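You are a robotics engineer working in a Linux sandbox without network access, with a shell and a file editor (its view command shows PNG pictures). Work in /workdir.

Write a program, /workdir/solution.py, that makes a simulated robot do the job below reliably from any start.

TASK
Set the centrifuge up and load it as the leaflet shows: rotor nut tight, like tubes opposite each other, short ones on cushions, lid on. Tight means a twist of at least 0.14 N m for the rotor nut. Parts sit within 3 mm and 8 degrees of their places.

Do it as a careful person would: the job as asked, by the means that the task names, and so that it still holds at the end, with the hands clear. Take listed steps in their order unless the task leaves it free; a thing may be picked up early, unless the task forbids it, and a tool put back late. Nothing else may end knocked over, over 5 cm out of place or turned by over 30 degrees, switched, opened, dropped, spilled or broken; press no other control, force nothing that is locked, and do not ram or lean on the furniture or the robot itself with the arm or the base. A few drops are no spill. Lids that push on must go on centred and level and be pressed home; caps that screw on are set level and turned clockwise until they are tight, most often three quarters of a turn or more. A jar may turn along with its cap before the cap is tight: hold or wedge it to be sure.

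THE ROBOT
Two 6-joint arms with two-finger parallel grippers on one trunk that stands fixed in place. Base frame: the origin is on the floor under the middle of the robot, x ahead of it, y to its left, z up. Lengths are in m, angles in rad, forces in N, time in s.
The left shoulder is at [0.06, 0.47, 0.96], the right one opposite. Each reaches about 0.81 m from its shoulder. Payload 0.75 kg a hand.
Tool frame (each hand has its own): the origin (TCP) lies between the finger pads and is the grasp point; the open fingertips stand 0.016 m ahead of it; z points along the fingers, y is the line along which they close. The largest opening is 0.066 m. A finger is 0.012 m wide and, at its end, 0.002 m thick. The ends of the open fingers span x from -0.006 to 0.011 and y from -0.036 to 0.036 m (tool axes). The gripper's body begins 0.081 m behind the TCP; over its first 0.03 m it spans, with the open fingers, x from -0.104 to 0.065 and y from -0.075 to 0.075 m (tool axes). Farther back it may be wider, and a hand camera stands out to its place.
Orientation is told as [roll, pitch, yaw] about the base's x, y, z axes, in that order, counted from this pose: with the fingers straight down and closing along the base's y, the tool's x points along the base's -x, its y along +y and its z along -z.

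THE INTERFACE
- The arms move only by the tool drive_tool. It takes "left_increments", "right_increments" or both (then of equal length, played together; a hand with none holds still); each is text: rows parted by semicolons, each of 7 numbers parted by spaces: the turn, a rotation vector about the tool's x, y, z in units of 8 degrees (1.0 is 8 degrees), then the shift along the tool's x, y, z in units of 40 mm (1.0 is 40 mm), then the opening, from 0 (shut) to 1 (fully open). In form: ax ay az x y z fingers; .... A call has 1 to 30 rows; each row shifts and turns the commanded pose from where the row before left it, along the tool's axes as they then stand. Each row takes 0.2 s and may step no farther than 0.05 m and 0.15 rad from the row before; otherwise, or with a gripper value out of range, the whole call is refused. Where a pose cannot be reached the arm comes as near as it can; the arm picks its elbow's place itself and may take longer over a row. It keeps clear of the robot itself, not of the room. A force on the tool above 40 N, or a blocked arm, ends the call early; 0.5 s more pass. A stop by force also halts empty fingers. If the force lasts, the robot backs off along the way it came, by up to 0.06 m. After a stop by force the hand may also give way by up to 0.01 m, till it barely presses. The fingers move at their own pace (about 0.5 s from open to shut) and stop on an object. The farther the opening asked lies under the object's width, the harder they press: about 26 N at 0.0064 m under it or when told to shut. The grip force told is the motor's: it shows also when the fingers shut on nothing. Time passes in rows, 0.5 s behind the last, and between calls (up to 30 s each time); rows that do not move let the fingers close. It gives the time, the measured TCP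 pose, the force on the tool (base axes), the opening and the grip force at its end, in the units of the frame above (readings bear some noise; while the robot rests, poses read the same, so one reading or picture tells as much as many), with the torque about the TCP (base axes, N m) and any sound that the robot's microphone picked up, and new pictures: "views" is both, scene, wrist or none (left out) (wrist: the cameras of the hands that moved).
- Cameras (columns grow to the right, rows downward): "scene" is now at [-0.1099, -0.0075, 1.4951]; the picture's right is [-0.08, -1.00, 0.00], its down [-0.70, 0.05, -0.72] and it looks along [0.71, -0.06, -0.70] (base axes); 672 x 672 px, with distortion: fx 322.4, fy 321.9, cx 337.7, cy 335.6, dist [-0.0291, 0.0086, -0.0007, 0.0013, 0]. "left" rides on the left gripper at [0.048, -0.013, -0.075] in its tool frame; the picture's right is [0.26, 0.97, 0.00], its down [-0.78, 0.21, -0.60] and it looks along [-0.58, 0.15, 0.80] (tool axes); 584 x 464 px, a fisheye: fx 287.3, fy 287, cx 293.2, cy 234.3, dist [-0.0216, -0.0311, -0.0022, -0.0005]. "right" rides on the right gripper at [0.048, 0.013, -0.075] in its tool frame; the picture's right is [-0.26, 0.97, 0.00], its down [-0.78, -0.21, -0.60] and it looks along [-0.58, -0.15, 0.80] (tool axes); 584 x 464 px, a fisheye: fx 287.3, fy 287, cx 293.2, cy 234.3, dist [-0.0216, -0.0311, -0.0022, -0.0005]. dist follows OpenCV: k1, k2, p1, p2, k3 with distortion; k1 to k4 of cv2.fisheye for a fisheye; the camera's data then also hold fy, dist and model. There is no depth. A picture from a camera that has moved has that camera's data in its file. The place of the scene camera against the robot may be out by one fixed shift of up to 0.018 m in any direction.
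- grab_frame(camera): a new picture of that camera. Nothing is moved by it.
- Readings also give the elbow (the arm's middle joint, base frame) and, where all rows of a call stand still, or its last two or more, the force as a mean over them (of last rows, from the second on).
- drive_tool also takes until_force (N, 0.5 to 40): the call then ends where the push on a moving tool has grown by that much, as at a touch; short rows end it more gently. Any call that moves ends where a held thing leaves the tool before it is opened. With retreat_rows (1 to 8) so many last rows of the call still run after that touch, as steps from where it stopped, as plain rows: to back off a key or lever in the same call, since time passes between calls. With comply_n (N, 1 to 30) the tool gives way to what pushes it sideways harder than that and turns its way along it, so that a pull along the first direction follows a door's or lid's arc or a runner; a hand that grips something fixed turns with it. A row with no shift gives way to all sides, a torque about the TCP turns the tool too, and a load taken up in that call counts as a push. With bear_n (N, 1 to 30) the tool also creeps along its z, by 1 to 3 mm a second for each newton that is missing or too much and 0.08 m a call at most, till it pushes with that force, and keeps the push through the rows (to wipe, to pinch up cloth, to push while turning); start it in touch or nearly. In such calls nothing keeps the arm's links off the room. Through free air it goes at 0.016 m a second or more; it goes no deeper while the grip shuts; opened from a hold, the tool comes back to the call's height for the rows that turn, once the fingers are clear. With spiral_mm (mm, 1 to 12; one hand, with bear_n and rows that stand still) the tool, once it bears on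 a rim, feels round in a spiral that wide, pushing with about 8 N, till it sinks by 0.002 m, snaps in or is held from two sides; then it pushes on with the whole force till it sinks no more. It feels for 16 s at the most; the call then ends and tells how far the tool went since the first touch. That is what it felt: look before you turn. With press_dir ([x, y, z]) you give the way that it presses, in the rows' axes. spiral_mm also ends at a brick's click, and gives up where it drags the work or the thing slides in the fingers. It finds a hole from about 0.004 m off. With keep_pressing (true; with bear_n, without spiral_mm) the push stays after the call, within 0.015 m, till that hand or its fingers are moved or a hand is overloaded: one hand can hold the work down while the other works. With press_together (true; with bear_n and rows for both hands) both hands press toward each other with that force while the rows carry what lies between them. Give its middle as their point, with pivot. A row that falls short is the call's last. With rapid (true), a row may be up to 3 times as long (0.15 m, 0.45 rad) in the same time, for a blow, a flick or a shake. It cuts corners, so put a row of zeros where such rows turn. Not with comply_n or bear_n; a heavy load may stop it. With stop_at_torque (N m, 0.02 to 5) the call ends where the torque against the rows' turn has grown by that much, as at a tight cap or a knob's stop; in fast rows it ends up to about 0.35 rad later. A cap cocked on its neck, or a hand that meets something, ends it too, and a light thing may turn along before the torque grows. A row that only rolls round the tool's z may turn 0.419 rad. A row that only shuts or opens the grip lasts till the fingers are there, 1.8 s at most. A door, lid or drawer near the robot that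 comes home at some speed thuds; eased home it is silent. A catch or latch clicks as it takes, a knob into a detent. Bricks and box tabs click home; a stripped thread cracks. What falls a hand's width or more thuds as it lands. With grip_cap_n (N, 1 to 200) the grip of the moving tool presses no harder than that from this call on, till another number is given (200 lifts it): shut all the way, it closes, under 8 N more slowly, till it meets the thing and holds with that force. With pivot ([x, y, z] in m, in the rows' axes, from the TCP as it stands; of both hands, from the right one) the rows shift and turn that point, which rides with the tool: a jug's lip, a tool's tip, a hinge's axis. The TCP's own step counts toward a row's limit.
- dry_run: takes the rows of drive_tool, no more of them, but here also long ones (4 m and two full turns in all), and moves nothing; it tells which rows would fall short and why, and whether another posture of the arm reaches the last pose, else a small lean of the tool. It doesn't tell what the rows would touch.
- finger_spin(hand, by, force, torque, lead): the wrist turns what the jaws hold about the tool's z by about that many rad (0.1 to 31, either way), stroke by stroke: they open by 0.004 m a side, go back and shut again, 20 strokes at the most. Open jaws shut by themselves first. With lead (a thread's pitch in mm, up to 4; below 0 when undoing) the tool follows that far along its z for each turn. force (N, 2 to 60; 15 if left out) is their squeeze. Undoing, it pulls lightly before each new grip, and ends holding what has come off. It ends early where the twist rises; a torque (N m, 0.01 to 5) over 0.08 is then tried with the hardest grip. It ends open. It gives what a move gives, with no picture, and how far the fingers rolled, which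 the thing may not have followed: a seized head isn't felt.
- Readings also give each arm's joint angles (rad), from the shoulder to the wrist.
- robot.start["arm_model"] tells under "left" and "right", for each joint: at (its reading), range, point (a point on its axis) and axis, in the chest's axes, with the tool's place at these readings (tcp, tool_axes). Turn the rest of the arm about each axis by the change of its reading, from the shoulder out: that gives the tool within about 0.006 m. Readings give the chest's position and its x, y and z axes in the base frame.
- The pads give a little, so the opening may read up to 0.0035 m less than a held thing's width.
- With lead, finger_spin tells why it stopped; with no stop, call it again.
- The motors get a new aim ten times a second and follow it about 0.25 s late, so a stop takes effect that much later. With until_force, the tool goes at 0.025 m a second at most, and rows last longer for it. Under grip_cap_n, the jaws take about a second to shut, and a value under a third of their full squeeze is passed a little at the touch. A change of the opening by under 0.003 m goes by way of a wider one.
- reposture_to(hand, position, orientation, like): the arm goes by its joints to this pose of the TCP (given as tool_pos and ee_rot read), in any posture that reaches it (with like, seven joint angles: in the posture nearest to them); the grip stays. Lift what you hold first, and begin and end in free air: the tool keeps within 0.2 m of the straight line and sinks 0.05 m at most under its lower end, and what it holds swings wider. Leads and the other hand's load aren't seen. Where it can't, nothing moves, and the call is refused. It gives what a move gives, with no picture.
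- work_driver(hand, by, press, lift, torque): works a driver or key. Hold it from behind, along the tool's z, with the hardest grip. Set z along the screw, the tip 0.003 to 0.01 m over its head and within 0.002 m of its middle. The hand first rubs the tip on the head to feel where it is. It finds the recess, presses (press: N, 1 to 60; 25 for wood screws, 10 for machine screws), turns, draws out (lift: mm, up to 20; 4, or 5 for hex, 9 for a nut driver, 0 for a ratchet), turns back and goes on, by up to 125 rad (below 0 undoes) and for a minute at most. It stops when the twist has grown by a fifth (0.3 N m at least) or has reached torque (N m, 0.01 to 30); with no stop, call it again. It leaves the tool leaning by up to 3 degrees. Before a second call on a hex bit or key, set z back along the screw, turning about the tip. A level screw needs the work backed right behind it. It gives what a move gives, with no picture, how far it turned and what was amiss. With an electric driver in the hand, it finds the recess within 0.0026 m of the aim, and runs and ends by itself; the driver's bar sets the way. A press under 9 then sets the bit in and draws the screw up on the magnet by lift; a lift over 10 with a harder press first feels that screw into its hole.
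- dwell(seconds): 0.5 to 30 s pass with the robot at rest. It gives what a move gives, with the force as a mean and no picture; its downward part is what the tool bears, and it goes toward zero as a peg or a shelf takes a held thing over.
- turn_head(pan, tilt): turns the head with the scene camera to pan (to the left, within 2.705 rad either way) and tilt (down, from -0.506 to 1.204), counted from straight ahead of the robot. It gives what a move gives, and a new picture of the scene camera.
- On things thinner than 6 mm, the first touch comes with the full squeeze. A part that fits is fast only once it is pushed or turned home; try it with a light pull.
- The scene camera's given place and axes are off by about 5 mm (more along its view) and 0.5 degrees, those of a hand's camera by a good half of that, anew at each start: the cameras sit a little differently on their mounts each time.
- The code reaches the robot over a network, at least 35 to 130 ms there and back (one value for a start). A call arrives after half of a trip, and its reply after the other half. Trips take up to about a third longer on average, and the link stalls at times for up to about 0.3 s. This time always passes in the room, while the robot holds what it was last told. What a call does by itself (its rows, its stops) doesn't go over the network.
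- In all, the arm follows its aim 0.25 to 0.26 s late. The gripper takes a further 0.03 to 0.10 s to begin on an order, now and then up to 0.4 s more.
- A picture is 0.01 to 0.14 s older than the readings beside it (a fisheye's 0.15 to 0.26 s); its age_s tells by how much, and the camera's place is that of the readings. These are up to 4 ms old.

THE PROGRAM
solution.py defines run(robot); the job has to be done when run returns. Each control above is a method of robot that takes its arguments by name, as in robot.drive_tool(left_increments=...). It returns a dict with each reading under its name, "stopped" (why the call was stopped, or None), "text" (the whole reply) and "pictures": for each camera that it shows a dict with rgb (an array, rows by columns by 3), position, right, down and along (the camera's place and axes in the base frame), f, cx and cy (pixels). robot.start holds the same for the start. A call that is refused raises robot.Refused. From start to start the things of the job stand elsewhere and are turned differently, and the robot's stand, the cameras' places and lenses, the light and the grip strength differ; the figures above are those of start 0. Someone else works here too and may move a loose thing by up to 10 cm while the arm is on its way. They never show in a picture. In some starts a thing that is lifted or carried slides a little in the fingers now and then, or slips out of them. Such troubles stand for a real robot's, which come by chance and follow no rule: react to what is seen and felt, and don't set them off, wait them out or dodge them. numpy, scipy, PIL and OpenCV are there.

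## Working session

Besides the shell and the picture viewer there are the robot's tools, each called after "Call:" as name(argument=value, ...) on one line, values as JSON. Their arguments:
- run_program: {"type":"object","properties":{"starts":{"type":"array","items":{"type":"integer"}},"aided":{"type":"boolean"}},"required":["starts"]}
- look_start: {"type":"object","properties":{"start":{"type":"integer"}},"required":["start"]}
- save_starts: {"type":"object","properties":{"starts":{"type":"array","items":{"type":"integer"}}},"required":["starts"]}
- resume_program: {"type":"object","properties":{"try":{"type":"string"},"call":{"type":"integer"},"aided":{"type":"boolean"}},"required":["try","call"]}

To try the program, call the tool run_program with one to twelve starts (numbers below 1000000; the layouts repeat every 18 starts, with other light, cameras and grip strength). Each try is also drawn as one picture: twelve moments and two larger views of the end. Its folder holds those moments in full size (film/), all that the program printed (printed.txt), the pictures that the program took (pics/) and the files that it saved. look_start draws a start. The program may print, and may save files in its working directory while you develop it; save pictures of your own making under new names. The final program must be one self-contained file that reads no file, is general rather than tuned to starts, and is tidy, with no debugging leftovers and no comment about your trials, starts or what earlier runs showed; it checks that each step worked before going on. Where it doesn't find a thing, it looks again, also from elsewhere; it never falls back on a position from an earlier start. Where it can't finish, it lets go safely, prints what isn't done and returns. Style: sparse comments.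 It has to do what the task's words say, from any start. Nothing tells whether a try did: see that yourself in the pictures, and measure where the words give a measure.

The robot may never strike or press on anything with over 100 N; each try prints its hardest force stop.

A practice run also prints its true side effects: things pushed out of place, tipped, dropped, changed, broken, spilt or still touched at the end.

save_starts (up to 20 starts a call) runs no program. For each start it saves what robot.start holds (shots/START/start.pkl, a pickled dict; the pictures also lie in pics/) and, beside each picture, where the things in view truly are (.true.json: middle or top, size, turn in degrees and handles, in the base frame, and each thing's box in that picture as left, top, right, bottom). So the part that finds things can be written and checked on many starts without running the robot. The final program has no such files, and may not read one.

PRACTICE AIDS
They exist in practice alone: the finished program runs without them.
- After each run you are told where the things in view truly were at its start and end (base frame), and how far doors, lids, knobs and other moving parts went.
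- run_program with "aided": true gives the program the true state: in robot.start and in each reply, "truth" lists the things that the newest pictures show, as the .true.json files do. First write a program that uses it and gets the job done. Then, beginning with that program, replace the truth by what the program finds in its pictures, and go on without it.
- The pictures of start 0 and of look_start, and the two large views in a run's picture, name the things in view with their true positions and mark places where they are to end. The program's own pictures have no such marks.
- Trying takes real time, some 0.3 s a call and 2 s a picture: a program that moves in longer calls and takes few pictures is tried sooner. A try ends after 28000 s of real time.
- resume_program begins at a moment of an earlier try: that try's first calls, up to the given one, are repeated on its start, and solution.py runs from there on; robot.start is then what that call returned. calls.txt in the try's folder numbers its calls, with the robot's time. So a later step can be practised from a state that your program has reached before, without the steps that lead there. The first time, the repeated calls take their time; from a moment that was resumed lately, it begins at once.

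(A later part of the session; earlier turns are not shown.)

```bash
cd /workdir && cat src/p9_job.py
```

```text
# ---------------------------------------------------------------- getting at parts that are shut in

class Mover(Handler):
    def purchase(self, arm, way, reach):
        """Where the shut fingers enter the bowl to push it one way, and where they meet its wall."""
        bench, spindle, P = self.bench, pos(self.bench.machine.T), hand_points(arm.side, 0)
        toward, (out, aside, depth) = way, (0.03, 0.05, 0.024)
        for rotor in bench.all(ROTOR, True):
            # With the rotor in, there is room only beside its flats.
            corners = (rotor.T @ rz(TURNS[2::4]))[:, :3, 0]
            toward, (out, aside, depth) = corners[np.argmax(corners @ way)], (0.076, 0.044, 0.019)
        side = np.cross(toward, UP) * np.sign(toward[0]) * MIRROR[arm.side]
        turn, tilt, roll = np.array(list(itertools.product(TURNS, np.arange(5, 60, 5) * DEG, TURNS))).T
        T = move(spindle + (LEDGE - depth) * UP + out * toward + aside * side) @ aim(turn, tilt) @ rz(roll) @ move(-PAD)
        across = ((carry(T, P) - spindle) @ side).min(1)
        extra = (strain(arm.joints(move((reach + 0.065 - out) * way) @ T)) + 20 * (axis(T) @ way - 0.2) ** 2 + tilt
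                 + 300 * np.maximum(aside - 0.02 - across, 0))
        cost = self.planner.cost(arm, [T, move(0.012 * UP) @ T], 0, extra=extra)
        T, free = T[cost.argmin()], np.arange(0, 0.06, MM)[:, None] * way
        note('slide', arm.side, round(cost.min(), 1), six(T), arm.joints(T).round(2))  #D
        if cost.min() > 5 * EASY:
            raise Trouble('the %s hand cannot shift the centrifuge' % arm.side)
        return arm, T, move(free[np.argmax(machine_gap(carry(inv(bench.machine.T) @ move(free) @ T, P).reshape(-1, 3)).reshape(len(free), -1).min(1) < 0)]) @ T

    def slide(self, by):
        """Shifts the centrifuge over the table with the shut fingers of both hands in its bowl."""
        machine, way, reach = self.bench.machine, unit(by), norm(by) + 0.009
        starts = [self.purchase(arm, way, reach) for arm in self.arms]
        for arm, T, _ in starts:
            arm.fix, self.watcher = np.eye(4), None
            self.travel(arm, arm.joints(move(0.09 * UP) @ T), 0)
        for arm, T, touch in starts:
            arm.glide(T, touch)
            note('   in', six(inv(arm.pose()) @ touch), arm.force)  #D

        def gone():
            return np.mean([(pos(arm.pose()) - pos(touch)) @ way for arm, _, touch in starts])

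        def push(arm, touch, ahead):
            above = arm.pose()[2, 3] - touch[2, 3]
            rise = np.clip(0.5 * MM * (arm.force[2] - 5), -above, 2 * MM)
            note('   push', round(gone() / MM), ((pos(arm.pose()) - pos(touch)) / MM).round(), arm.force)  #D
            return norm(arm.force) < 29 and arm.nudge(move(ahead * way + (above + rise) * UP) @ touch, 0.6)

        for _ in range(50):
            ahead = min(gone() + 0.008, reach + 0.002)
            if gone() > reach or any(push(arm, touch, ahead) for arm, _, touch in starts):
                break
        shift = (gone() - 0.007) * way
        for arm in self.arms:
            arm.slacken()
        for arm, T, touch in starts:
            back = move(pos(T) - pos(touch) - 0.003 * way) @ arm.pose()
            arm.glide(back, move(0.08 * UP) @ back)
        self.relocate(self.nearest(pos(machine.T)), move(shift) @ machine.T)

    def make_room(self):
        """Draws the centrifuge forward off parts that are shut in behind it, and leaves it near its place.

        Returns whether it was moved."""
        machine, planner, origin = self.bench.machine, self.planner, self.origin
        start, shift, aims = pos(machine.T), planner.room_needed(self.arms), iter((0.018, 0.026, 0.033, 0.033))

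        def to_go():
            x, y, _ = start + shift - pos(machine.T)
            return np.array([x, np.clip(y, 1.5 * x, -1.5 * x), 0])

        def near_origin():
            return norm(pos(machine.T) - origin) < 0.041

        def freed(part):
            back = origin - pos(machine.T)
            return planner.shut_in(self.arms, part, back) and planner.access(self.arms, part, 0 * back) < planner.access(self.arms, part, back) - 1

        try:
            with contextlib.suppress(Trouble):
                self.persist(lambda: self.slide(to_go()), lambda: to_go()[0] > -0.008, 3)
            moved = norm(pos(machine.T) - start) > 0.005
            if not near_origin():
                self.clear_away(freed)
        finally:
            self.persist(lambda: self.slide(origin - [next(aims), 0, 0] - pos(machine.T)), near_origin, 4)
        return moved

    def take_tray(self, arm, i, hold):
        """Grips a tray by one of its cups."""
        trays, arm.fix, self.watcher = self.bench.trays, np.eye(4), None
        self.travel(arm, arm.joints(standoff(trays[i] @ hold)), HOLDER.opening)
        for rise, reach in ((0.04, 0.016), (0.025, 0)):
            self.spot_tray(arm.look(), i, reach)
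            arm.glide(move(rise * UP) @ trays[i] @ hold)
        arm.settle(trays[i] @ hold, spread(1.5, 1))
        arm.jaws(0)
        note('  cup grip %.1f' % (arm.opening / MM), six(inv(arm.pose() @ move(PAD)) @ trays[i] @ hold @ move(PAD)), six(hold), arm.q)  #D
        if abs(arm.opening - 2 * HOLDER.grip_radius) > 6 * MM:
            raise Trouble('the fingers missed the cup')

    def leave_tray(self, arm, i, hold):
        arm.slacken()
        T = arm.pose() @ inv(hold)
        note('  leave', six(T), arm.force, '%.1f' % (arm.opening / MM))  #D
        self.bench.trays[i] = level(T)
        arm.jaws(HOLDER.opening)
        self.lift(arm, 0.03 * UP)
        for view in self.look_at(arm, pos(self.bench.trays[i] @ HOLDERS).mean(0), 0.25):
            self.spot_tray(view, i, 0.024)

    def drag(self, arm, i, goal):
        """Drags a tray till its cups are near their places in a pose."""
        def step():
            hold = self.planner.dragging(arm, i, goal)
            self.take_tray(arm, i, hold)
            arm.glide(goal @ hold, speed=0.25)
            arm.settle(goal @ hold, spread(2, 3))
            self.leave_tray(arm, i, hold)

        self.persist(step, lambda: norm((pos(goal @ HOLDERS) - pos(self.bench.trays[i] @ HOLDERS))[:, :2].mean(0)) < 0.015, 4)

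    def square_up(self, arm, i, goal, outward):
        """A tray swings round the cup that it is dragged by: pushes its other end back into line."""
        trays, corner = self.bench.trays, np.array([-0.1, outward * TRAY_HALF[1], 0])

        def step():
            arm.fix, self.watcher = np.eye(4), None
            hold = move(corner + [0, outward * 2 * MM, 4 * MM]) @ aim(0, 0) @ move(0, 0, -FINGER[0, 0])
            beside = move(0, outward * 0.01, 0) @ hold
            self.travel(arm, arm.joints(standoff(trays[i] @ beside)), 0)
            self.spot_tray(arm.look(), i, 0.008)
            T = trays[i] @ beside
            arm.glide(move(0.02 * UP) @ T)
            arm.settle(T, spread(3, 1.5))
            arm.glide(move((pos(goal @ hold) - pos(T)) * [1, 1, 0]) @ T, speed=0.25)
            note('  pushed', six(inv(goal @ hold) @ arm.pose()), arm.force)  #D
            trays[i] = goal
            self.lift(arm, outward * 0.005 * goal[:3, 1] + 0.02 * UP)
            for view in self.look_at(arm, pos(goal), 0.28):
                self.spot_tray(view, i, 0.032)

        self.persist(step, lambda: (carry(inv(goal) @ trays[i], corner) - corner)[1] * outward < 0.025, 2)

    def tip(self, arm, i, outward):
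        """Rolls a tray over its outer edge, shakes it, and rolls it back."""
        cost, hold = self.planner.tipping(arm, i, self.bench.trays[i], outward)
        note('tip', round(cost, 1))  #D
        if cost > HOPELESS:
            raise Trouble('the tray cannot be tipped')
        self.take_tray(arm, i, hold)
        path = arm.joints(tipped(self.bench.trays[i], outward, TIPPING) @ hold)
        for k in range(0, 15, 3):  #D
            arm.follow(path[k:k + 3], 0.5); note('  tipping', k, six(inv(arm.pose(path[k + 2])) @ arm.pose()), arm.force, arm.torque, '%.1f' % (arm.opening / MM)); self.overview(); arm.look(); note(dev_truth('cushion'))  #D
        if not arm.follow(path[-1:], 0.5):  #R if not arm.follow(path, 0.5):
            arm.send([arm.order + path[-2] - path[-1], arm.order] * 4 + [arm.order] * 3)
        self.overview(); arm.look(); note(dev_truth('cushion'))  #D
        arm.follow(path[norm(path - arm.q).argmin()::-1], 0.5)
        self.leave_tray(arm, i, hold)

    def tip_out(self, cushion):
        """The fingers do not fit into a cup: draws its tray aside, tips the cushion out and puts the tray back."""
        bench, i, planner = self.bench, cushion.tray, self.planner
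        home = level(bench.trays[i])
        arm, outward = self.nearest(pos(home)), np.sign(home[1, 1] * (home[1, 3] - bench.machine.T[1, 3]))
        places = home @ move(0, outward * np.array([0.03, 0.06, 0.09, 0.12]), 0)
        costs = [planner.tipping(arm, i, T, outward)[0] + 60 * norm(pos(T) - pos(home)) for T in places]
        note('tip out', np.round(costs, 1))  #D
        if min(costs) > HOPELESS:
            raise Missing('the cushion is out of reach in a cup')
        aside = places[np.argmin(costs)]

        def swept(points, radius=0.03):
            x, y, _ = carry(inv(home), points).T
            return (abs(x) < TRAY_HALF[0] + 0.03 + radius) & (y * outward > -TRAY_HALF[1] - radius)

        planner.barred, usual = swept, planner.barred
        try:
            self.clear_away(lambda part: part.tray is None and swept(part.middle(), part.kind.radius), True)
            cushion.T = aside @ move(0, outward * 0.22, 0) @ move(pos(HOLDERS).mean(0))
            bench.forget(cushion)
            self.drag(arm, i, aside)
            self.tip(arm, i, outward)
        finally:
            planner.barred = usual
            self.drag(arm, i, home)
            self.square_up(arm, i, home, outward)
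        snapshot(self)  #D


# ---------------------------------------------------------------- the job

class Job(Mover):
    def __init__(self, robot):
        super().__init__(robot)
        self.rotor, self.sleeves = None, []
        self.steps = [('finding the things', self.survey), ('making room', self.make_room), ('damper ring', self.fit_ring),
                      ('rotor', self.fit_rotor), ('rotor nut', self.fit_nut), ('sleeves', self.fit_sleeves),
                      ('cushions', self.fit_cushions), ('tubes', self.fit_tubes), ('lid', self.fit_lid)]

    def fill(self, *seats):
        """Brings a part to each seat, easiest first."""
        def step():
            empty = [seat for seat in seats if not seat.part]
            for kind in (k for k in KINDS if any(seat.kind is k for seat in empty)):
                self.hunt(kind)
            options = self.planner.next_moves(self.arms, empty)
            cost, _, part, _ = min(options, key=first)
            if part.tray is not None:
                self.tip_out(part)
            elif cost < EASY + 3 or not self.make_room():
                self.bring(*self.planner.choose(options))

        self.persist(step, lambda: all(seat.part for seat in seats), 3 * len(seats) + 7)
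        return [seat.part for seat in seats]

    def tighten(self, nut, rotor):
        """Runs the nut down the stud, stroke by stroke, till it takes well over the twist that is asked for."""
        spindle = pos(self.bench.machine.T)
        arm, grip_point = self.nearest(spindle), move(PAD)
        x, y, _ = spindle - SHOULDER[arm.side]
        width, height = 2 * NUT.grip_radius, rotor.T[2, 3] + HUB_TOP + 0.0125

        def pads(angle, rise=0.0):
            return move(*spindle[:2], height + rise) @ aim(np.arctan2(y, x) + angle, 25 * DEG)

        def swing(angles, speed, rise=0.0):
            arm.follow(arm.joints(pads(angles, rise) @ inv(grip_point)), speed)

        def resistance():
            return -(arm.torque @ axis(arm.pose())) / np.cos(25 * DEG)

        def state(tag):  #D
            T = inv(pads(0)) @ arm.pose() @ grip_point  #D
            note(tag, ((pos(arm.pose() @ grip_point) - pos(pads(0))) / MM).round(1), '%.1f' % (wrap(heading(arm.pose()) - heading(pads(0))) / DEG), arm.force, arm.torque, '%.2f' % resistance(), '%.1f' % (arm.opening / MM))  #D

        arc = np.arange(70, -71, -10) * DEG
        arc = arc[self.planner.cost(arm, [pads(arc) @ inv(grip_point)], width + GAPE, [nut]) < EASY - 2]
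        note('arc', arm.side, (arc / DEG).round())  #D
        self.watch(arm.twin, arm.joints(pads(arc) @ inv(grip_point)))
        self.travel(arm, arm.joints(pads(arc[len(arc) // 2], 0.06) @ inv(grip_point)), width + GAPE)
        arm.glide(pads(arc[len(arc) // 2], 0.03) @ inv(grip_point))
        self.sight(arm)
        arm.glide(pads(arc[0], 0.03) @ inv(grip_point))
        free = []
        for _ in range(60):
            arm.settle(pads(arc[0]) @ inv(grip_point), spread(4, 1.5))
            arm.jaws(width - 0.0047)
            state('gripped')  #D
            if arm.opening < width - 0.004:
                raise Trouble('the fingers missed the rotor nut')
            swing(arc[1:], 1.5)
            state('turned')  #D
            free.append(resistance())
            drift = norm((pos(arm.pose() @ grip_point) - spindle)[:2])
            arm.jaws(width + GAPE)
            if free[-1] > np.median(free) + 0.12 or drift > 3.5 * MM or len(free) % 10 == 0:
                middle = len(arc) // 3
                swing(arc[:middle - 1 if middle else None:-1][1:], 2, 0.004)
                arm.settle(pads(arc[middle]) @ inv(grip_point), spread(4, 1))
                arm.jaws(0)
                for angle in arc[middle] - np.arange(1, 9) * 3 * DEG:
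                    swing(np.array([angle]), 1)
                    state('proof')  #D
                    if resistance() > min(np.median(free), 0.1) + 0.22:
                        arm.slacken()
                        arm.jaws(width + GAPE)
                        self.lift(arm, 0.025 * UP)
                        return arm
                arm.jaws(width + GAPE)
                swing(arc[middle + 2::-1], 2, 0.004)
            else:
                swing(arc[-2::-1], 2, 0.004)
        raise Trouble('the rotor nut did not get tight')

    def fasten(self, nut, rotor):
        views = self.sight(self.tighten(nut, rotor))
        home = rotor.T @ move(0, 0, HUB_TOP)
        T = search(views, NUT.outline, home, grid(0, 0, 0, 0, 0, steps(0.01, MM)))
        T, matched = fit(views, NUT.outline, T, spread(1, 1))  #R T, _ = fit(views, NUT.outline, T, spread(1, 1))
        for v in views: show('nut', v, NUT.outline, T)  #D
        note('nut %.2f' % matched, six(inv(home) @ T))  #D
        nut.T = home @ move(0, 0, pos(inv(home) @ T)[2])
        snapshot(self)  #D

    def press(self, lid):
        """Presses the lid home by its knob."""
        knob = carry(lid.T, [0, 0, LID.length])
        arm = self.nearest(knob)
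        x, y, _ = knob - SHOULDER[arm.side]
        T = move(knob) @ aim(np.arctan2(y, x), 20 * DEG) @ move(-0.0037, 0, -0.016)
        self.travel(arm, arm.joints(move(0, 0, 0.04) @ T), 0)
        self.sight(arm)
        arm.glide(move(0, 0, 0.01) @ T)
        arm.settle(move(0, 0, 0.002) @ T, spread(3, 1.5))
        arm.bear(-UP, 12)
        note('pressed', six(inv(T) @ arm.pose()), arm.force)  #D
        self.lift(arm, 0.03 * UP)
        return arm

    def fit_ring(self):
        seat = Seat(RING, self.bench.machine, move(0, 0, BASE_TOP), (STUD_TOP - BASE_TOP, SHAFT_TOP - BASE_TOP), 0.002, 0.02)
        try:
            self.fill(seat)
        except Missing:
            # The ring is low enough to hide under the rotor's skirt.
            self.hunt(ROTOR)
            spot = self.bench.all(ROTOR)[0].middle()
            self.clear_away(lambda part: part.kind is ROTOR and norm(part.middle() - spot) < 0.11)
            self.fill(seat)

    def fit_rotor(self):
        rims = STUD_TOP - ROTOR_FOOT, SHAFT_TOP - ROTOR_FOOT
        self.rotor, = self.fill(Seat(ROTOR, self.bench.machine, move(0, 0, ROTOR_FOOT) @ rz(ROTOR_TURN), rims, 0.002, 0.025))

    def fit_nut(self):
        rotor = self.rotor
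        nut, = self.fill(Seat(NUT, rotor, move(0, 0, HUB_TOP + 0.0072), (0.009,), -0.003, 0.0045))
        self.persist(lambda: self.fasten(nut, rotor), lambda: pos(inv(rotor.T) @ nut.T)[2] < HUB_TOP + 0.003, 3)

    def fit_sleeves(self):
        holes = rz(np.arange(6) * 60 * DEG) @ MOUTH @ move(0, 0, -0.058)
        self.sleeves = self.fill(*(Seat(SLEEVE, self.rotor, hole, (0.058,), 0.008, 0.03, 0.058) for hole in holes))

    def fit_cushions(self):
        """Cushions go into two opposite sleeves, which from then on count as the first and the fourth."""
        seats = [Seat(CUSHION, sleeve, move(0, 0, 0.002), (0.064,), 0.055, 0.059, 0.064) for sleeve in self.sleeves]
        self.persist(lambda: self.hunt(CUSHION), lambda: not self.bench.lacks(CUSHION), 3)
        k = self.planner.easiest_pair(self.arms, seats)
        self.fill(*seats[k::3])
        self.sleeves = self.sleeves[k:] + self.sleeves[:k]

    def fit_tubes(self):
        self.fill(*(Seat(kind, sleeve, move(0, 0, 0.085 - kind.length), (kind.length - 0.019,), 0.008, kind.length - 0.044, kind.length - 0.019)
                    for kind, sleeve in zip(TUBES * 2, self.sleeves)))

    def fit_lid(self):
        seat = Seat(LID, self.bench.machine, move(0, 0, DECK - 0.008), (0.008,), -0.003, 0.005)

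        def step():
            lid, = self.fill(seat)
            seat.part, lid.seated = None, False
            self.inspect(self.press(lid), seat, lid)
            seat.part, lid.seated = lid, True

        self.persist(step, lambda: seat.part, 3)

    def work(self):
        while self.steps:
            self.steps[0][1]()
            self.steps.pop(0)
            snapshot(self)  #D

    def finish(self):
        """Puts down whatever is still held and takes the hands away."""
        def away():
            return [arm for arm in self.arms if abs(arm.q - self.home(arm)).max() > 0.2]

        if self.bench.machine.T is not None:
            self.persist(lambda: self.park(away()[0]), lambda: not away(), 5)


def run(robot):
    robot = Recorder(robot)  #D
    job = restore(robot) or Job(robot)  #R job = Job(robot)
    for stage in (job.work, job.finish):
        try:
            stage()
        except Done: break  #D
        except Exception as trouble:
            print('Stopped:', trouble)
            note('STOPPED', __import__('traceback').format_exc())  #D
    print('Not done: ' + ', '.join(name for name, _ in job.steps) if job.steps else 'The centrifuge is set up and loaded.')
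    finish(robot)  #D
```

```bash
cd /workdir && cat dev/rec.py dev/plan.py dev/loadjob.py dev/map.py dev/smoke2.py dev/dbg.py; cat dev/resume.txt; ls runs | tail -30
```

```text
LIMIT = 4200
class Recorder:
    """Passes calls on to the robot and keeps the replies."""
    def __init__(s, robot):
        s.robot, s.Refused, s.start, s.n, s.t0 = robot, robot.Refused, robot.start, 0, time.time()
        s.f = open('calls.pkl', 'wb'); s.keep('start', {}, robot.start); s.truth = robot.start.get('truth'); s.pics = 0; s.busy = 0
    def keep(s, name, kw, r):
        r = {k: v for k, v in r.items() if k not in SHOULDER and k != 'scene'}
        if r.get('pictures'): r['pictures'] = {c: {**p, 'rgb': cv2.imencode('.png', p['rgb'])[1]} for c, p in r['pictures'].items()}
        pickle.dump((name, kw, r), s.f); s.f.flush()
    def __getattr__(s, name):
        def call(**kw):
            if time.time() - s.t0 > LIMIT: raise Done('time')
            t = time.time(); r = getattr(s.robot, name)(**kw); s.busy += time.time() - t; s.n += 1; s.keep(name, kw, r)
            if r.get('pictures'): s.truth = r.get('truth'); s.pics += 1
            return r
        return call
def records(folder):
    out = []
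    with open(folder + '/calls.pkl', 'rb') as f:
        while True:
            try: out.append(pickle.load(f))
            except EOFError: return out
def unpack(r):
    r = dict(r)
    if r.get('pictures'): r['pictures'] = {c: {**p, 'rgb': cv2.imdecode(p['rgb'], 1)} for c, p in r['pictures'].items()}
    return r
class Done(BaseException): pass
class Replayer:
    def __init__(s, folder, n=0):
        s.log = records(folder); s.n = n; s.start = unpack(s.log[n][2]); s.Refused = KeyError; s.truth = s.start.get('truth'); s.t0 = time.time(); s.pics = 0; s.busy = 0
    def __getattr__(s, name):
        def call(**kw):
            s.n += 1
            if s.n >= len(s.log) or s.log[s.n][0] != name: raise Done((s.n, name))
            r = unpack(s.log[s.n][2])
            if r.get('pictures'): s.truth = r.get('truth')
            return r
        return call
LOG={'t0':time.time(),'robot':None,'shows':[],'f':None,'n':0}
def note(*a):
    r=LOG['robot']
    if LOG['f'] is None: LOG['f']=open('log.txt','w') if r is not None and not isinstance(r,Replayer) else sys.stdout
    print('%3d %4d'%(r.n if r else 0,time.time()-LOG['t0']),*a,file=LOG['f'],flush=True)
def show(tag,view,shape,T):
    r=LOG['robot']; E=view.outline(shape,T)
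    if not len(E): return
    uv=view.project(E[:,:3]); c=(uv.min(0)+uv.max(0))/2; h=int(max(45,np.ptp(uv,axis=0).max()/2+15))
    os.makedirs('show',exist_ok=True); LOG['n']+=1
    cv2.imwrite('show/%04d_%03d_%s.jpg'%(r.n,LOG['n'],tag),draw(view,[E],c=c.astype(int),h=h,sc=190/h,text='%d %s'%(r.n,tag),gain=1.3))
class _P(pickle.Pickler):
    def persistent_id(s,o):
        if isinstance(o,Kind): return o.name
        if type(o).__name__=='method': return 'method'
        if type(o).__name__=='function' and o.__name__ in ('<lambda>','swept'): return 'barred'
        if isinstance(o,(Recorder,Replayer)): return 'robot'
        if isinstance(o,type) and o.__name__ in ('Job','Arm','Bench','Planner','Part','Seat','Stopover','Bed'): return 'class '+o.__name__
def snapshot(job):
    r=LOG['robot']; os.makedirs('snap',exist_ok=True)
    with open('snap/%04d.pkl'%r.n,'wb') as f: _P(f).dump(job)
    note('snapshot',round(time.time()-LOG['t0']))
def thaw(path,robot):
    class U(pickle.Unpickler):
        def persistent_load(s,i): return robot if i=='robot' else None if i in ('method','barred') else globals()[i[6:]] if i.startswith('class ') else [k for k in KINDS if k.name==i][0]
    job=U(open(path,'rb')).load(); job.planner.__dict__.setdefault('failed',[]); job.planner.barred=lambda P:np.zeros(len(P),bool)
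    for p in job.bench.parts+job.bench.__dict__.get('missed',[]): p.__dict__.setdefault('tray',None)
    steps=[('finding the things','survey'),('making room','make_room'),('damper ring','fit_ring'),('rotor','fit_rotor'),('rotor nut','fit_nut'),('sleeves','fit_sleeves'),('cushions','fit_cushions'),('tubes','fit_tubes'),('lid','fit_lid')]
    if 'steps' in job.__dict__: steps=steps[len(steps)-len(job.steps):]
    else: steps=steps[1+('room' in job.__dict__.get('seats',{})):]; job.rotor,job.sleeves=None,[]
    job.steps=[(n,getattr(job,m)) for n,m in steps]
    def fill(*seats):
        for s in seats: s.part=s.part or next((p for p in job.bench.all(s.kind,True) if norm(s.offset(p))<0.012),None)
        return Job.fill(job,*seats)
    def pair(arms,seats):
        done=[k for k,s in enumerate(seats) for p in job.bench.all(CUSHION,True) if norm(s.offset(p))<0.012]
        return done[0]%3 if done else Planner.easiest_pair(job.planner,arms,seats)
    fill.__name__=pair.__name__='<lambda>'; job.fill,job.planner.easiest_pair=fill,pair
    return job
def dev_truth(name): return [(t['centre'],t['tilt']) for t in LOG['robot'].truth or [] if name in t['name']]
def restore(robot):
    LOG['robot']=robot; LOG['t0']=time.time()
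    if robot.start['clock']<1: return None
    path=open('/workdir/dev/resume.txt').read().strip(); robot.n=int(os.path.basename(path)[:-4])
    job=thaw(path,robot); job.arms[0].twin,job.arms[1].twin=job.arms[::-1]; job.__dict__.setdefault('watcher',None); job.bench.__dict__.setdefault('missed',[])
    for a in job.arms:
        if a.side+'_tool_pos' in robot.start: a.read(robot.start)
        a.__dict__.setdefault('bias',np.zeros(6)); a.reposture(a.q)
    return job
def finish(robot):
    note('end: %d calls %d pics, %.0f s, %.0f s waiting'%(robot.n,robot.pics,time.time()-LOG['t0'],robot.busy))
# planner-only walk through the job, from the survey snapshots of earlier runs
exec(open('/workdir/dev/ld.py').read()); exec(open('/workdir/dev/lay.py').read())
out=[]
def note(*a):
    if a[0]=='slide': out.append('slide%s%.1f'%(a[1][0],a[2]))
    if a[0]=='room' and a[1]: out.append(str(a[1:]))
    if a[0]=='pairs' and V: out.append(str(a[1].round(1).tolist()))
    if a[0]=='TROUBLE': out.append('!!'+str(a[1]))
V=os.environ.get('V')
snapshot=lambda *a:0
class Stop(BaseException): pass
def bring(s,a,p,seat):
    c,T=s.planner.grip(a,p,seat); q=a.joints(T); a.held,a.hold=p,inv(T)@p.T
    e=a.joints(seat.pose(max(seat.release,0))@s.planner.spin(a,seat)[1]@inv(a.hold))[2] if not isinstance(seat,Bed) else 9; a.held=None
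    tilt=np.degrees(np.arctan2(-axis(a.hold)[0],-axis(a.hold)[2]))
    if V or c>3.5 or e<0.7 or isinstance(seat,Stopover) or p.kind is CUSHION: out.append('%s:%s%.1f/%.0f/e%.2f,%.2f%s'%(p.kind.name[:3],a.side[0],c,tilt,q[2],e,'>%s'%pos(seat.pose())[:2].round(2) if isinstance(seat,Stopover) else ''))
    p.T=seat.pose()
    if not isinstance(seat,Stopover): p.seated=True; seat.part=p
oslide=Job.slide
def slide(s,by):
    n=[0]
    def travel(*a):
        n[0]+=1
        if n[0]==2: raise Stop
    s.travel=travel
    try: oslide(s,by)
    except Stop: pass
    s.bench.machine.T=move(by*0.98)@s.bench.machine.T
def hunt(s,k):
    while sum(p.kind is k for p in s.bench.parts)<k.count:
        out.append('(added %s)'%k.name); s.bench.parts.append(Part(k,s.planner.stopovers(Part(k,move(0,0,0)),False)[0].pose()))
def fasten(s,nut,rotor): nut.T=rotor.T@move(0,0,HUB_TOP)
Job.bring,Job.slide,Job.hunt,Job.fasten,Job.press,Job.inspect,Job.recover=bring,slide,hunt,fasten,lambda *a:0,lambda *a:0,lambda *a:0
def load(n):
    fs=[f for f in sorted(glob.glob('/workdir/runs/0[2-9]*_start*')) if int(f.split('start')[1])%18==n and f.split('/')[-1][:3] not in ('020','022','023','024','027','028') and glob.glob(f+'/snap/*')]
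    if not fs: return _layout(n)
    job=thaw(sorted(glob.glob(fs[-1]+'/snap/*.pkl'))[0],None); job.arms[0].twin,job.arms[1].twin=job.arms[::-1]; job.bench.missed=[]; job.steps=[(m,getattr(job,m)) for m in os.environ.get('STEPS','make_room fit_ring fit_rotor fit_nut fit_sleeves fit_cushions fit_tubes fit_lid').split()]
    return job
for n in map(int,sys.argv[1:]):
    t0=time.time(); job=load(n); job.robot=type('R',(),{'Refused':KeyError}); del out[:]
    for a in job.arms: a.q=job.home(a)
    try: job.work()
    except (Trouble,Missing) as t: out.append('FAIL %s'%t)
    print('L%d'%n,' '.join(out).replace("'",''),'%.0fs'%(time.time()-t0),flush=True)
def load(n):
    fs=[f for f in sorted(glob.glob('/workdir/runs/0[2-9]*_start*')) if int(f.split('start')[1])%18==n and f.split('/')[-1][:3] not in ('020','022','023','024','027','028') and glob.glob(f+'/snap/*')]
    if not fs: return _layout(n)
    job=thaw(sorted(glob.glob(fs[-1]+'/snap/*.pkl'))[0],None); job.arms[0].twin,job.arms[1].twin=job.arms[::-1]; job.bench.missed=[]; job.steps=[(m,getattr(job,m)) for m in os.environ.get('STEPS','make_room fit_ring fit_rotor fit_nut fit_sleeves fit_cushions fit_tubes fit_lid').split()]
    return job
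exec(open('/workdir/dev/ld.py').read()); exec(open('/workdir/dev/lay.py').read()); exec(open('/workdir/dev/loadjob.py').read())
note=lambda *a:0
for L,Mx in ((9,0.40),(10,0.443),(2,0.437)):
    job=load(L); b=job.bench; My=b.machine.T[1,3]; b.machine.T=move(Mx,My,TABLE); b.parts=[]
    r=Part(ROTOR,b.machine.T@move(0,0,ROTOR_FOOT)); r.seated=True; b.parts=[r]
    for a in job.arms: a.q=job.home(a)
    print('L',L,'M',pos(b.machine.T).round(3),'leaflet',pos(b.leaflet).round(3))
    for kind in (NUT,SLEEVE):
        print(kind.name)
        for d in (0.02,0.03,0.045,0.06,0.08,0.1,0.12):
            row=[]
            for y in (0.15,0.1,0.05,0,-0.05,-0.1,-0.15):
                p=Part(kind,move(Mx+0.12+d,My+y,TABLE)); b.parts=[r,p]
                cs=[(job.planner.pick_costs(a,p)+awkward(kind)) for a in job.arms]; k=int(cs[1].min()<cs[0].min()); i=np.unravel_index(cs[k].argmin(),cs[k].shape)
                row.append('%5.1f%s%4.0f'%(min(cs[k].min(),99),'LR'[k],TILTS[i[0]]/DEG))
            print('  %3.0f'%(d/MM),' '.join(row),flush=True)
# perfect kinematics, stale pictures: only to shake out Python errors
exec(open('/workdir/dev/ld.py').read())
import tempfile; os.chdir(tempfile.mkdtemp())
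class Fake(Replayer):
    def __init__(s,folder,n):
        super().__init__(folder,n); s.last=[r for _,_,r in s.log[:n+1] if 'left_tool_pos' in r][-1].copy(); s.last.pop('pictures',None)
        s.q={k:np.delete(s.last[k+'_joint angles'],2) for k in SHOULDER}; s.cmd=dict(s.q); s.job=None
        s.shots=[(c,p) for _,_,r in s.log[n:] for c,p in (r.get('pictures') or {}).items()]
    def reply(s):
        s.n+=1; r=dict(s.last,stopped=None,text='')
        for a in s.job.arms:
            k=a.side; q=s.q[k]; T=forward(k,q)@ry(np.pi)
            r.update({k+'_tool_pos':pos(T),k+'_ee_rot':Rotation.from_matrix(T[:3,:3]).as_euler('xyz'),k+'_joint angles':np.insert(q,2,0),k+'_opening':max(a.grip*STROKE,2*s.want.grip_radius-0.002 if s.want else 0)})
        return r
    def setq(s,k,c):
        s.cmd[k]=c; a=[a for a in s.job.arms if a.side==k][0]; s.q[k]=c-SAG*gravity(k,c)-a.taut*PLAY
    def drive_tool(s,**kw):
        k='left' if 'left_increments' in kw else 'right'; a=[a for a in s.job.arms if a.side==k][0]
        s.setq(k,a.order); return s.reply()
    def reposture_to(s,hand,like,**kw): s.setq(hand,np.delete(like,2)); return s.reply()
    def grab_frame(s,camera):
        s.n+=1; ps=[p for c,p in s.shots if c==camera]
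        if camera=='scene': ps=[r['pictures']['scene'] for _,_,r in s.log if 'scene' in (r.get('pictures') or {})]; return unpack({'pictures':{camera:ps[-1]}})
        a=[a for a in s.job.arms if a.side==camera][0]; C=forward(camera,s.q[camera])@a.told_mount
        p=dict(min(ps,key=lambda p:norm(np.array(p['position'])-pos(C))+0.1*norm(np.array(p['right'])-C[:3,0])),position=pos(C),right=C[:3,0],down=C[:3,1],along=C[:3,2])
        return unpack({'pictures':{camera:p}})
run_,snap=sys.argv[1],int(sys.argv[2])
r=Fake('/workdir/runs/'+run_,snap); LOG['robot']=r; job=r.job=thaw('/workdir/runs/%s/snap/%04d.pkl'%(run_,snap),r); r.want=None
snapshot=lambda *a:0
oldpick=Handler.pick
def pick(self,arm,part,seat): r.want=part.kind; return oldpick(self,arm,part,seat)
Handler.pick=pick
oldfit=fit
def fit(views,shape,T,*a,**k): oldfit(views,shape,T,*a,**k); return T,0.9
olds=search
def search(views,shape,T,tw,*a,**k): olds(views,shape,T,tw[:3],*a,**k); return T
Station.notice=lambda *a:0

b=job.bench; arm=job.arms[0]
if sys.argv[3]=='tray':
    home=level(b.trays[0]); b.parts=[p for p in b.parts if p.middle()[1]<0]
    b.trays[0]=home@move(0.128,0,0)@rz(-0.3)@move(-0.128,0,0); job.square_up(arm,0,home,1); print(six(b.trays[0]))
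elif sys.argv[3]=='room': job.make_room()
else:
    oldlower=Handler.lower
    def lower(self,arm,seat,spin):
        r.want=None; arm.nudge(arm.pose())
    Handler.lower=lower; job.fit_rotor(); print(job.rotor.seated)
import pickle, json, glob, os, sys, time
np.set_printoptions(linewidth=200, suppress=True, precision=2)
def draw(view, Es=(), c=None, h=None, sc=2, gain=1.0, blind=False, text='', flip=True):
    im=np.clip(255*(view.rgb[...,::-1]/255.)**(1/gain),0,255).astype(np.uint8)
    if blind: im[view.blind>0]=im[view.blind>0]//2+np.array([0,40,0],np.uint8)
    if c is None: x0=y0=0; W,H=view.size
    else: x0,y0,W,H=c[0]-h,c[1]-h,2*h,2*h
    M=np.array([[sc,0,-x0*sc+(sc-1)/2],[0,sc,-y0*sc+(sc-1)/2]],float)
    im=cv2.warpAffine(im,M,(int(W*sc),int(H*sc)),flags=cv2.INTER_CUBIC)
    for i,E in enumerate(Es):
        for q in view.project(np.atleast_2d(E)[:,:3]):
            if np.all(abs(q)<3000): cv2.circle(im,tuple((M@[q[0],q[1],1]*16).astype(int)),14,[(0,255,0),(0,255,255),(255,255,0),(255,0,255)][i%4],-1,cv2.LINE_AA,4)
    if flip and view.fisheye: im=im[::-1,::-1].copy()
    if text: cv2.putText(im,text,(4,16),0,0.5,(0,255,255),1)
    return im
def tile(ims,cols,out='/workdir/v/a.png'):
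    ims=list(ims); H=max(i.shape[0] for i in ims); W=max(i.shape[1] for i in ims)
    ims=[cv2.copyMakeBorder(i,0,H-i.shape[0],0,W-i.shape[1],0) for i in ims]
    while len(ims)%cols: ims.append(np.zeros_like(ims[0]))
    cv2.imwrite(out,np.vstack([np.hstack(ims[i:i+cols]) for i in range(0,len(ims),cols)]))
def six(T): v=untwist(T); return np.r_[v[:3]/DEG,v[3:]/MM].round(1)
def truth(s): return json.load(open(f'/workdir/shots/{s}/pics/000_scene.true.json'))['things']
def true_machine(s):
    c=[t for t in truth(s) if t['name']=='centrifuge'][0]
    return move(*c['centre'][:2],TABLE)@rz(np.radians(c['yaw']+90))@move(0.025,0,0)
NAMES={'damper ring':'RING','rotor':'ROTOR','tube sleeve':'SLEEVE','tube cushion':'CUSHION','short green-capped tube':'GREEN_TUBE','purple-capped tube':'PURPLE_TUBE','yellow-capped tube':'YELLOW_TUBE'}
def true_parts(things):
    out=[]
    for t in things:
        k=globals().get(NAMES.get(t['name'],'LID' if 'lid' in t['name'] else 'NUT' if 'nut' in t['name'] else '-'))
        if k: out.append((k,move(*t['centre'][:2],t['foot_top_z'][0])@rz(np.radians(t['yaw'])),t))
    return out
def all_true(lists):
    out=[]
    for things in lists:
        for k,T,t in true_parts(things or []):
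            if not any(k is k2 and norm(pos(T)-pos(T2))<0.004 for k2,T2,_ in out): out.append((k,T,t))
    return out
/workdir/runs/025_start6/snap/0058.pkl
033_start74
033_start75
033_start80
033_start82
033_start84
033_start85
033_start88
033_start98
034_start107
034_start74
034_start77
034_start81
034_start82
034_start84
034_start86
034_start87
034_start88
034_start98
035_start200
035_start201
035_start202
035_start203
035_start204
035_start205
035_start206
035_start207
035_start208
035_start209
035_start210
035_start211
```

```bash
cd /workdir && cat src/p7_see.py
```

```text
# ---------------------------------------------------------------- moving about and looking

def neutral(view, machine):
    """The camera's colour cast, from the grey bowl."""
    colour = np.median(view.at(view.rgb, view.project(carry(machine, hoop(0.06, BOWL_FLOOR, 60, ANY)[:, :3]))), 0)
    return colour / colour.mean()


def spot_machine(view, near, reach, swing):
    """The centrifuge's pose by its recess and its label, searched for round a pose."""
    shifts = grid(0, 0, 0, *(steps(r, 5 * MM if r > 0.15 else 4 * MM) for r in reach), 0)
    T = search([view], lambda eye: hoop(RECESS, DECK, 60, DARK), near, shifts)
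    return search([view], label_outline, T, grid(0, 0, steps(swing, 0.03), 0, 0, 0))


class Station:
    def __init__(self, robot):
        self.robot, self.bench = robot, Bench()
        self.planner, self.arms = Planner(self.bench), [Arm(robot, side) for side in SHOULDER]
        self.arms[0].twin, self.arms[1].twin = self.arms[::-1]
        self.scene_white, self.scene_fix, self.watcher, self.origin = 1.0, np.eye(4), None, None

    def home(self, arm):
        return arm.joints(move(SHOULDER[arm.side] + [0.22, 0, 0.09]) @ aim(0, 0))

    def nearest(self, point):
        return min(self.arms, key=lambda arm: norm(point - SHOULDER[arm.side]))

    def travel(self, arm, goal, opening=None):
        twin = arm.twin
        for _ in range(2):
            path = self.planner.way(arm, np.clip(goal, LOW, HIGH))
            if self.planner.apart(arm, path[::2], twin, twin.q).min() < 0.04:
                twin.follow(self.planner.way(twin, self.home(twin)))
                self.watcher = None
            if opening is not None:
                arm.grip = opening / STROKE
            if not arm.follow(path, 0.7 if arm.held else 1.1):
                return
            self.lift(arm)
        raise Trouble('the %s arm was stopped on its way' % arm.side)

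    def lift(self, arm, first_step=0.01 * UP):
        T = move(first_step) @ arm.pose()
        lowest = carry(T @ arm.hold, np.vstack(arm.held.kind.hulls))[:, 2].min() if arm.held else T[2, 3] - 0.03
        arm.glide(T, move(0, 0, max(0.005, CARRY_HEIGHT - lowest)) @ T)

    def park(self, arm):
        if abs(arm.q - self.home(arm)).max() > 0.1:
            self.travel(arm, self.home(arm))

    def overview(self):
        view = View(self.robot.grab_frame(camera='scene')['pictures']['scene'], self.scene_white)
        view.T = self.scene_fix @ view.T
        return view.without([hull for arm in self.arms for hull in arm.hulls()])

    def wake(self):
        for arm in self.arms:
            arm.reposture(self.home(arm))
            arm.find_mount()

    def find_machine(self):
        for pan, tilt in ((0, 0.85), (0.3, 0.8), (-0.3, 0.8)):
            picture = self.robot.turn_head(pan=pan, tilt=tilt)['pictures']['scene']
            view = View(picture)
            T = spot_machine(view, move(0.45, 0, TABLE), (0.2, 0.4), np.pi)
            T, matched = fit([view], machine_outline, T, spread([0, 0, 5], [20, 20, 0]), spans=(4, 3, 2, 2))
            if matched > 0.6:
                self.bench.machine.T, self.scene_white = T, neutral(view, T)
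                return View(picture, self.scene_white)
        raise Trouble('the centrifuge was not found')

    def find_furniture(self, view):
        bench, y = self.bench, self.bench.machine.T[1, 3]
        shifts = steps(0.08, 8 * MM), steps(0.13, 8 * MM), 0
        bench.leaflet = search([view], leaflet_outline, move(0.77, y, TABLE), grid(0, 0, steps(0.28, 0.04), *shifts))
        turns = np.concatenate([steps(0.2, 0.04), steps(0.2, 0.04) + np.pi])
        bench.trays = [search([view], tray_outline, move(0.45, y + side, TABLE), grid(0, 0, turns, *shifts))
                       for side in (0.33, -0.33)]

    def calibrate(self):
        """Fits the arms' errors and the centrifuge's place to all sightings of it."""
        machine = self.bench.machine

        def residuals(x):
            M, found = move(x[0], x[1], TABLE) @ rz(x[2]), [(x[:2] - pos(machine.T)[:2]) / 0.02]
            for arm, errors in zip(self.arms, x[3:].reshape(2, -1)):
                found.append(errors / ERROR_SPREAD)
                if arm.sightings:
                    q, camera = map(np.array, zip(*arm.sightings))
                    miss = untwist(inv(M @ camera) @ true_pose(arm.side, q, errors) @ arm.mount)
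                    found.append((miss / spread(0.25, 1)).ravel())
            return np.concatenate(found)

        x = np.concatenate([pos(machine.T)[:2], [heading(machine.T)], *(arm.errors for arm in self.arms)])
        x = least_squares(residuals, x, loss='soft_l1', f_scale=2, x_scale=0.01, max_nfev=12).x
        machine.T = move(x[0], x[1], TABLE) @ rz(x[2])
        for arm, errors in zip(self.arms, x[3:].reshape(2, -1)):
            arm.errors = errors

    def get_bearings(self, arm):
        """Looks at the centrifuge from postures far apart, to learn what the arm's readings miss."""
        views, visited, machine = [], [], self.bench.machine
        for _ in range(10):
            q, steep = self.planner.viewpoints(arm, pos(machine.T) + 0.08 * UP, 0.24 if arm.sightings else 0.31)
            novelty = cdist(q * [3, 3, 2, 1, 1.5, 0.6], np.array(visited) * [3, 3, 2, 1, 1.5, 0.6]).min(1) if visited else -strain(q)
            visited.append(q[np.argmax(novelty - 0.4 * strain(q) - 0.05 * abs(q - arm.q).sum(1) + np.minimum(steep, 0.75) * 4)])
            self.travel(arm, visited[-1])
            view, reach = arm.look(), 0.17 if len(arm.sightings) < 2 else 0.05
            turns = steps(reach, 0.014)
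            T = search([view], machine_outline, machine.T, grid(turns, turns, steps(0.7 * reach, 0.03), 0, 0, steps(reach / 8, 0.02)), view.T)
            T, matched = fit([view], machine_outline, T, spread(4, 20), view.T, (12, 8, 6, 4, 3, 2, 2), machine.T)
            note('bearing', arm.side, round(matched, 2), len(view.outline(machine_outline, T)), six(inv(view.T) @ T @ inv(machine.T) @ view.T))  #D
            if matched > 0.85 and len(view.outline(machine_outline, T)) > 120:
                if not arm.sightings:
                    arm.white = neutral(view, T)
                else:
                    views.append((view, inv(T) @ view.T))
                arm.sightings.append((arm.q, inv(T) @ view.T))
                self.calibrate()
            if len(arm.sightings) >= 6:
                return views
        raise Trouble('the %s hand camera could not make out the centrifuge' % arm.side)

    def look_at(self, arm, target, distance, shun=()):
        q, steep = self.planner.viewpoints(arm, target, distance)
        if not len(q):
            return []
        cost = 4 * (1 - steep) + 0.3 * strain(q) + 0.1 * abs(q - arm.q).sum(1)
        for view in shun:
            cost += 2 * np.exp(-(norm(pos(arm.pose(q) @ arm.mount) - pos(view.T)) / 0.1) ** 2)
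        arm.fix = np.eye(4)
        self.travel(arm, q[cost.argmin()], None if arm.held else STROKE)
        return [arm.look()]

    def sweep(self, arm, shun=()):
        y, places = self.bench.machine.T[1, 3], ((0.64, 0.08), (0.65, 0.28), (0.62, 0.48), (0.38, 0.48), (0.38, 0.27))
        return [view for x, side in places
                for view in self.look_at(arm, np.array([x, y - MIRROR[arm.side] * side, TABLE]), 0.32, shun)]

    def survey(self):
        self.wake()
        scene = self.find_machine()
        self.find_furniture(scene)
        told, views, sightings = self.bench.machine.T, [], []
        for arm in self.arms:
            sightings += self.get_bearings(arm)
            self.park(self.arms[0])
        self.origin, self.scene_fix = pos(self.bench.machine.T), self.bench.machine.T @ inv(told)
        scene.T, self.bench.leaflet = self.scene_fix @ scene.T, self.scene_fix @ self.bench.leaflet
        for view, camera in sightings:
            view.T = self.bench.machine.T @ camera
        for arm in self.arms[::-1]:
            views += self.sweep(arm)
            self.park(arm)
        for i, tray in enumerate(self.scene_fix @ np.array(self.bench.trays)):
            near = [view for view in views if norm(pos(view.T) - pos(tray)) < 0.42]
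            self.bench.trays[i] = fit(near, tray_outline, tray, spread([0, 0, 3], [10, 10, 0]), spans=(10, 7, 5, 3))[0]
        for kind in KINDS:
            self.bench.find([scene, *views, *(view for view, _ in sightings)], kind, 0.6)
        note('machine', six(self.bench.machine.T), [(e.errors[18:] / MM).round(1) for e in self.arms])  #D

    def spot_tray(self, view, i, reach):
        """Finds a tray anew in a picture of its cups. Returns the share of its outline that was matched."""
        bench, shifts = self.bench, steps(reach, 4 * MM)
        view = view.without([hull for p in bench.parts if p.tray is None for hull in p.hulls()])
        cups = bench.trays[i] @ move(pos(HOLDERS).mean(0))
        T = search([view], tray_outline, bench.trays[i], grid(0, 0, steps(8 * reach, 0.03), shifts, shifts, 0), cups)
        T, matched = fit([view], tray_outline, T, spread([0.3, 0.3, 2], [4, 4, 1]), cups, (9, 6, 4, 3))
        note('  tray %.2f' % matched, six(inv(bench.trays[i]) @ T), six(T))  #D
        show('tray', view, tray_outline, T)  #D
        if matched > 0.4:
            bench.trays[i] = T
        return matched

    def peer(self, i):
        """Looks down into a tray's cups: one that hides a cushion is much darker than the empty ones."""
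        bench = self.bench
        free = [all(norm(pos(p.T) - cup) > 0.015 for p in bench.parts) for cup in pos(bench.trays[i] @ HOLDERS)]
        target = pos(bench.trays[i] @ HOLDERS).mean(0) + HOLDER_TOP * UP
        views = self.look_at(self.nearest(target), target, 0.25) if sum(free) > 3 else []
        for view in views:
            if self.spot_tray(view, i, 0.024) > 0.4:
                cups = bench.trays[i] @ HOLDERS[free] @ move(TRAY_FLOOR * UP)
                tops = view.project(carry(cups, hoop(0.004, CUSHION.length, 12, ANY)[:, :3]))
                grey = np.where(view.at(view.blind, tops).any(1), np.inf, view.at(view.rgb, tops).mean((1, 2)))
                note('  cups', grey)  #D
                if grey.min() < 0.64 * np.median(grey) < np.inf:
                    bench.parts.append(Part(CUSHION, cups[grey.argmin()], i))
        return views

    def hunt(self, kind):
        """Looks for missing parts, first round where one was last, then all over the table."""
        bench, views = self.bench, []

        def searches():
            for last in [p.middle() for p in bench.missed if p.kind is kind][-1:] * 3:
                yield self.look_at(self.nearest(last), np.array([*last[:2], bench.floor(last)]), 0.3, views)
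            for _ in range(2):
                for arm in self.arms:
                    yield self.sweep(arm, views) + self.look_at(arm, pos(bench.machine.T) + BOWL_FLOOR * UP, 0.3, views)
                    self.park(arm)
                    yield [self.overview()]
                for i in range(len(bench.trays) if kind is CUSHION else 0):
                    yield self.peer(i)
                bench.missed = []

        search_on = searches()
        while bench.lacks(kind):
            new = next(search_on, None)
            if new is None:
                raise Missing('the %s was not found' % kind.name)
            views += new
            if bench.lacks(kind):
                bench.find(views, kind, 0.5)

    def notice(self, view, wanted):
        """Brings the other loose parts up to date with a picture."""
        bench = self.bench
        for i, tray in enumerate(bench.trays):
            if wanted.kind.radius < 0.02 and norm(pos(tray @ HOLDERS) - wanted.middle()).min() < 0.1:
                T, matched = fit([view.without([h for p in bench.parts for h in p.hulls()])], tray_outline, tray,
                                 spread([0, 0, 1], [4, 4, 0]), move(wanted.middle()), (9, 6, 4, 3))
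                note('  tray %.2f' % matched, six(inv(tray) @ T))  #D
                show('tray', view, tray_outline, T)  #D
                bench.trays[i] = T if matched > 0.4 else tray
        for part in [p for p in bench.parts if not p.seated and p is not wanted]:
            if norm(part.middle() - pos(view.T)) > 0.3 or not bench.in_sight(view, part):
                continue
            patch = view.project(carry(part.T, part.kind.patch))
            if likeness(view, part.kind, part.T)[0] > 0.2 and part.kind.radius < 0.05:
                bench.refine([view], part, 3 * MM)
            elif not view.at(view.blind, patch).any():
                if view.at(view.mask(part.kind.hue, SHADES[-1]), 0.7 * patch + 0.3 * patch.mean(0)).mean() < 0.1:
                    note('gone', part.kind.name, six(part.T))  #D
                    bench.forget(part)
        for kind in KINDS:
            if bench.lacks(kind):
                bench.find([view], kind, 0.5)

    def uncluttered(self, view):
        things = [p for p in self.bench.parts if p.kind not in (ROTOR, LID) and self.bench.aboard(p) or p.kind is ROTOR and not p.seated]
        return view.without([hull for p in things for hull in p.hulls()] + view.arm.twin.hulls())

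    def anchor(self, view, shape):
        """Corrects a hand's pose by where its camera sees the centrifuge."""
        arm, M, clear = view.arm, self.bench.machine.T, self.uncluttered(view)
        T, matched = fit([clear], shape, M, spread(0.7, 3), view.T, (9, 6, 4, 3, 2, 2))
        if matched < 0.7:
            turns = steps(0.045, 0.015)
            T = search([clear], shape, M, grid(turns, turns, turns[1::2], 0, 0, steps(0.008, 0.008)), view.T)
            T, matched = fit([clear], shape, T, spread(1, 4), view.T, prior=M)
        note('  anchor', shape.__name__[:4], arm.side, round(matched, 2), len(clear.outline(shape, T)), six(inv(view.T) @ T @ inv(M) @ view.T))  #D
        if shape.__name__ == 'landmark': show('anchor', clear, shape, T)  #D
        if matched < 0.55 or len(clear.outline(shape, T)) < 40:
            return False
        arm.correct(M @ inv(T))
        view.T = M @ inv(T) @ view.T
        return True

    def track(self, rotor, views):
        """Finds how the rotor is turned on its spindle."""
        bench, shifts = self.bench, steps(2 * MM, 2 * MM)
        for view in views:
            self.anchor(view, bench.casing)
        clear = [self.uncluttered(view) for view in views]
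        T = search(clear, bench.rotor_showing, rotor.T, grid(0, 0, steps(30 * DEG, DEG), shifts, shifts, 0), sigma=spread(6, 2))
        T, matched = fit(clear, bench.rotor_showing, T, spread([0.5, 0.5, 5], 1.5), spans=(4, 3, 2, 2))
        note('  track %.2f' % matched, [len(v.outline(bench.rotor_showing, T)) for v in clear], six(inv(rotor.T) @ T), '%.1f' % (bench.rotor_turn() / DEG))  #D
        bench.turn_rotor(heading(inv(rotor.T) @ T) if matched > 0.4 else 0)

    def relocate(self, arm, near):
        """Finds the centrifuge anew once it has moved, and takes along what is in it."""
        bench, views = self.bench, []
        for reach in (0.03, 0.11, 0.11):
            views += self.look_at(arm, pos(near) + 0.08 * UP, 0.26 + reach / 2, views)
            for view in views[-1:]:
                view = view.without(arm.twin.hulls() + (arm.twin.held.hulls() if arm.twin.held else []))
                T = spot_machine(view, near, (reach, reach), 0.6)
                T, matched = fit([view], bench.casing, T, spread([1, 1, 5], [10, 10, 3]), spans=(9, 6, 4, 3, 2, 2))
                note('relocate', round(matched, 2), six(inv(bench.machine.T) @ T))  #D
                if matched > 0.6:
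                    shift = level(T) @ inv(bench.machine.T)
                    for part in [p for p in bench.parts if bench.aboard(p) and p is not arm.twin.held] + [bench.machine]:
                        part.T = shift @ part.T
                    return
        raise Trouble('the centrifuge was lost from sight')

    def watch(self, arm, busy):
        """Brings an idle arm to where its camera sees the other hand's work from the side, clear of its postures."""
        target, across = pos(self.bench.machine.T) + DECK * UP, arm.twin.pose(busy[-1])[:3, 1]
        q, steep = map(np.concatenate, zip(*(self.planner.viewpoints(arm, target, d) for d in (0.27, 0.32, 0.38, 0.45))))
        line_of_sight = target - pos(arm.pose(q) @ arm.mount)
        cost = (6 * abs(steep - 0.7) + 0.3 * strain(q) + 0.15 * abs(q - arm.q).sum(1) + 15 * norm(line_of_sight)
                + 8 * norm(pos(arm.pose(q)) - SHOULDER[arm.side]) - 3 * np.minimum(abs(unit(line_of_sight) @ across), 0.5))
        q = q[np.argsort(cost)]
        busy = np.vstack([busy, self.planner.way(arm.twin, busy[0])[::3]])
        for goal in (goal for goal in q if self.planner.apart(arm, goal, arm.twin, busy)[0] > 0.055):
            if abs(goal - arm.q).max() > 0.15 or self.watcher is not arm:
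                arm.fix = np.eye(4)
                self.travel(arm, goal, STROKE)
            self.watcher = arm
            return
        note('no watcher')  #D
        self.watcher = None
        self.park(arm)

    def sight(self, arm, own=None):
        """Pictures of the bowl from a working hand and from the watching one, each set right by the centrifuge."""
        views = [own or arm.look()] + ([arm.twin.look()] if self.watcher is arm.twin else [])
        for rotor in self.bench.all(ROTOR, True):
            self.track(rotor, views)
        return [view if view.arm is arm else view.without(arm.hulls()) for view in views if self.anchor(view, self.bench.landmark)]
```

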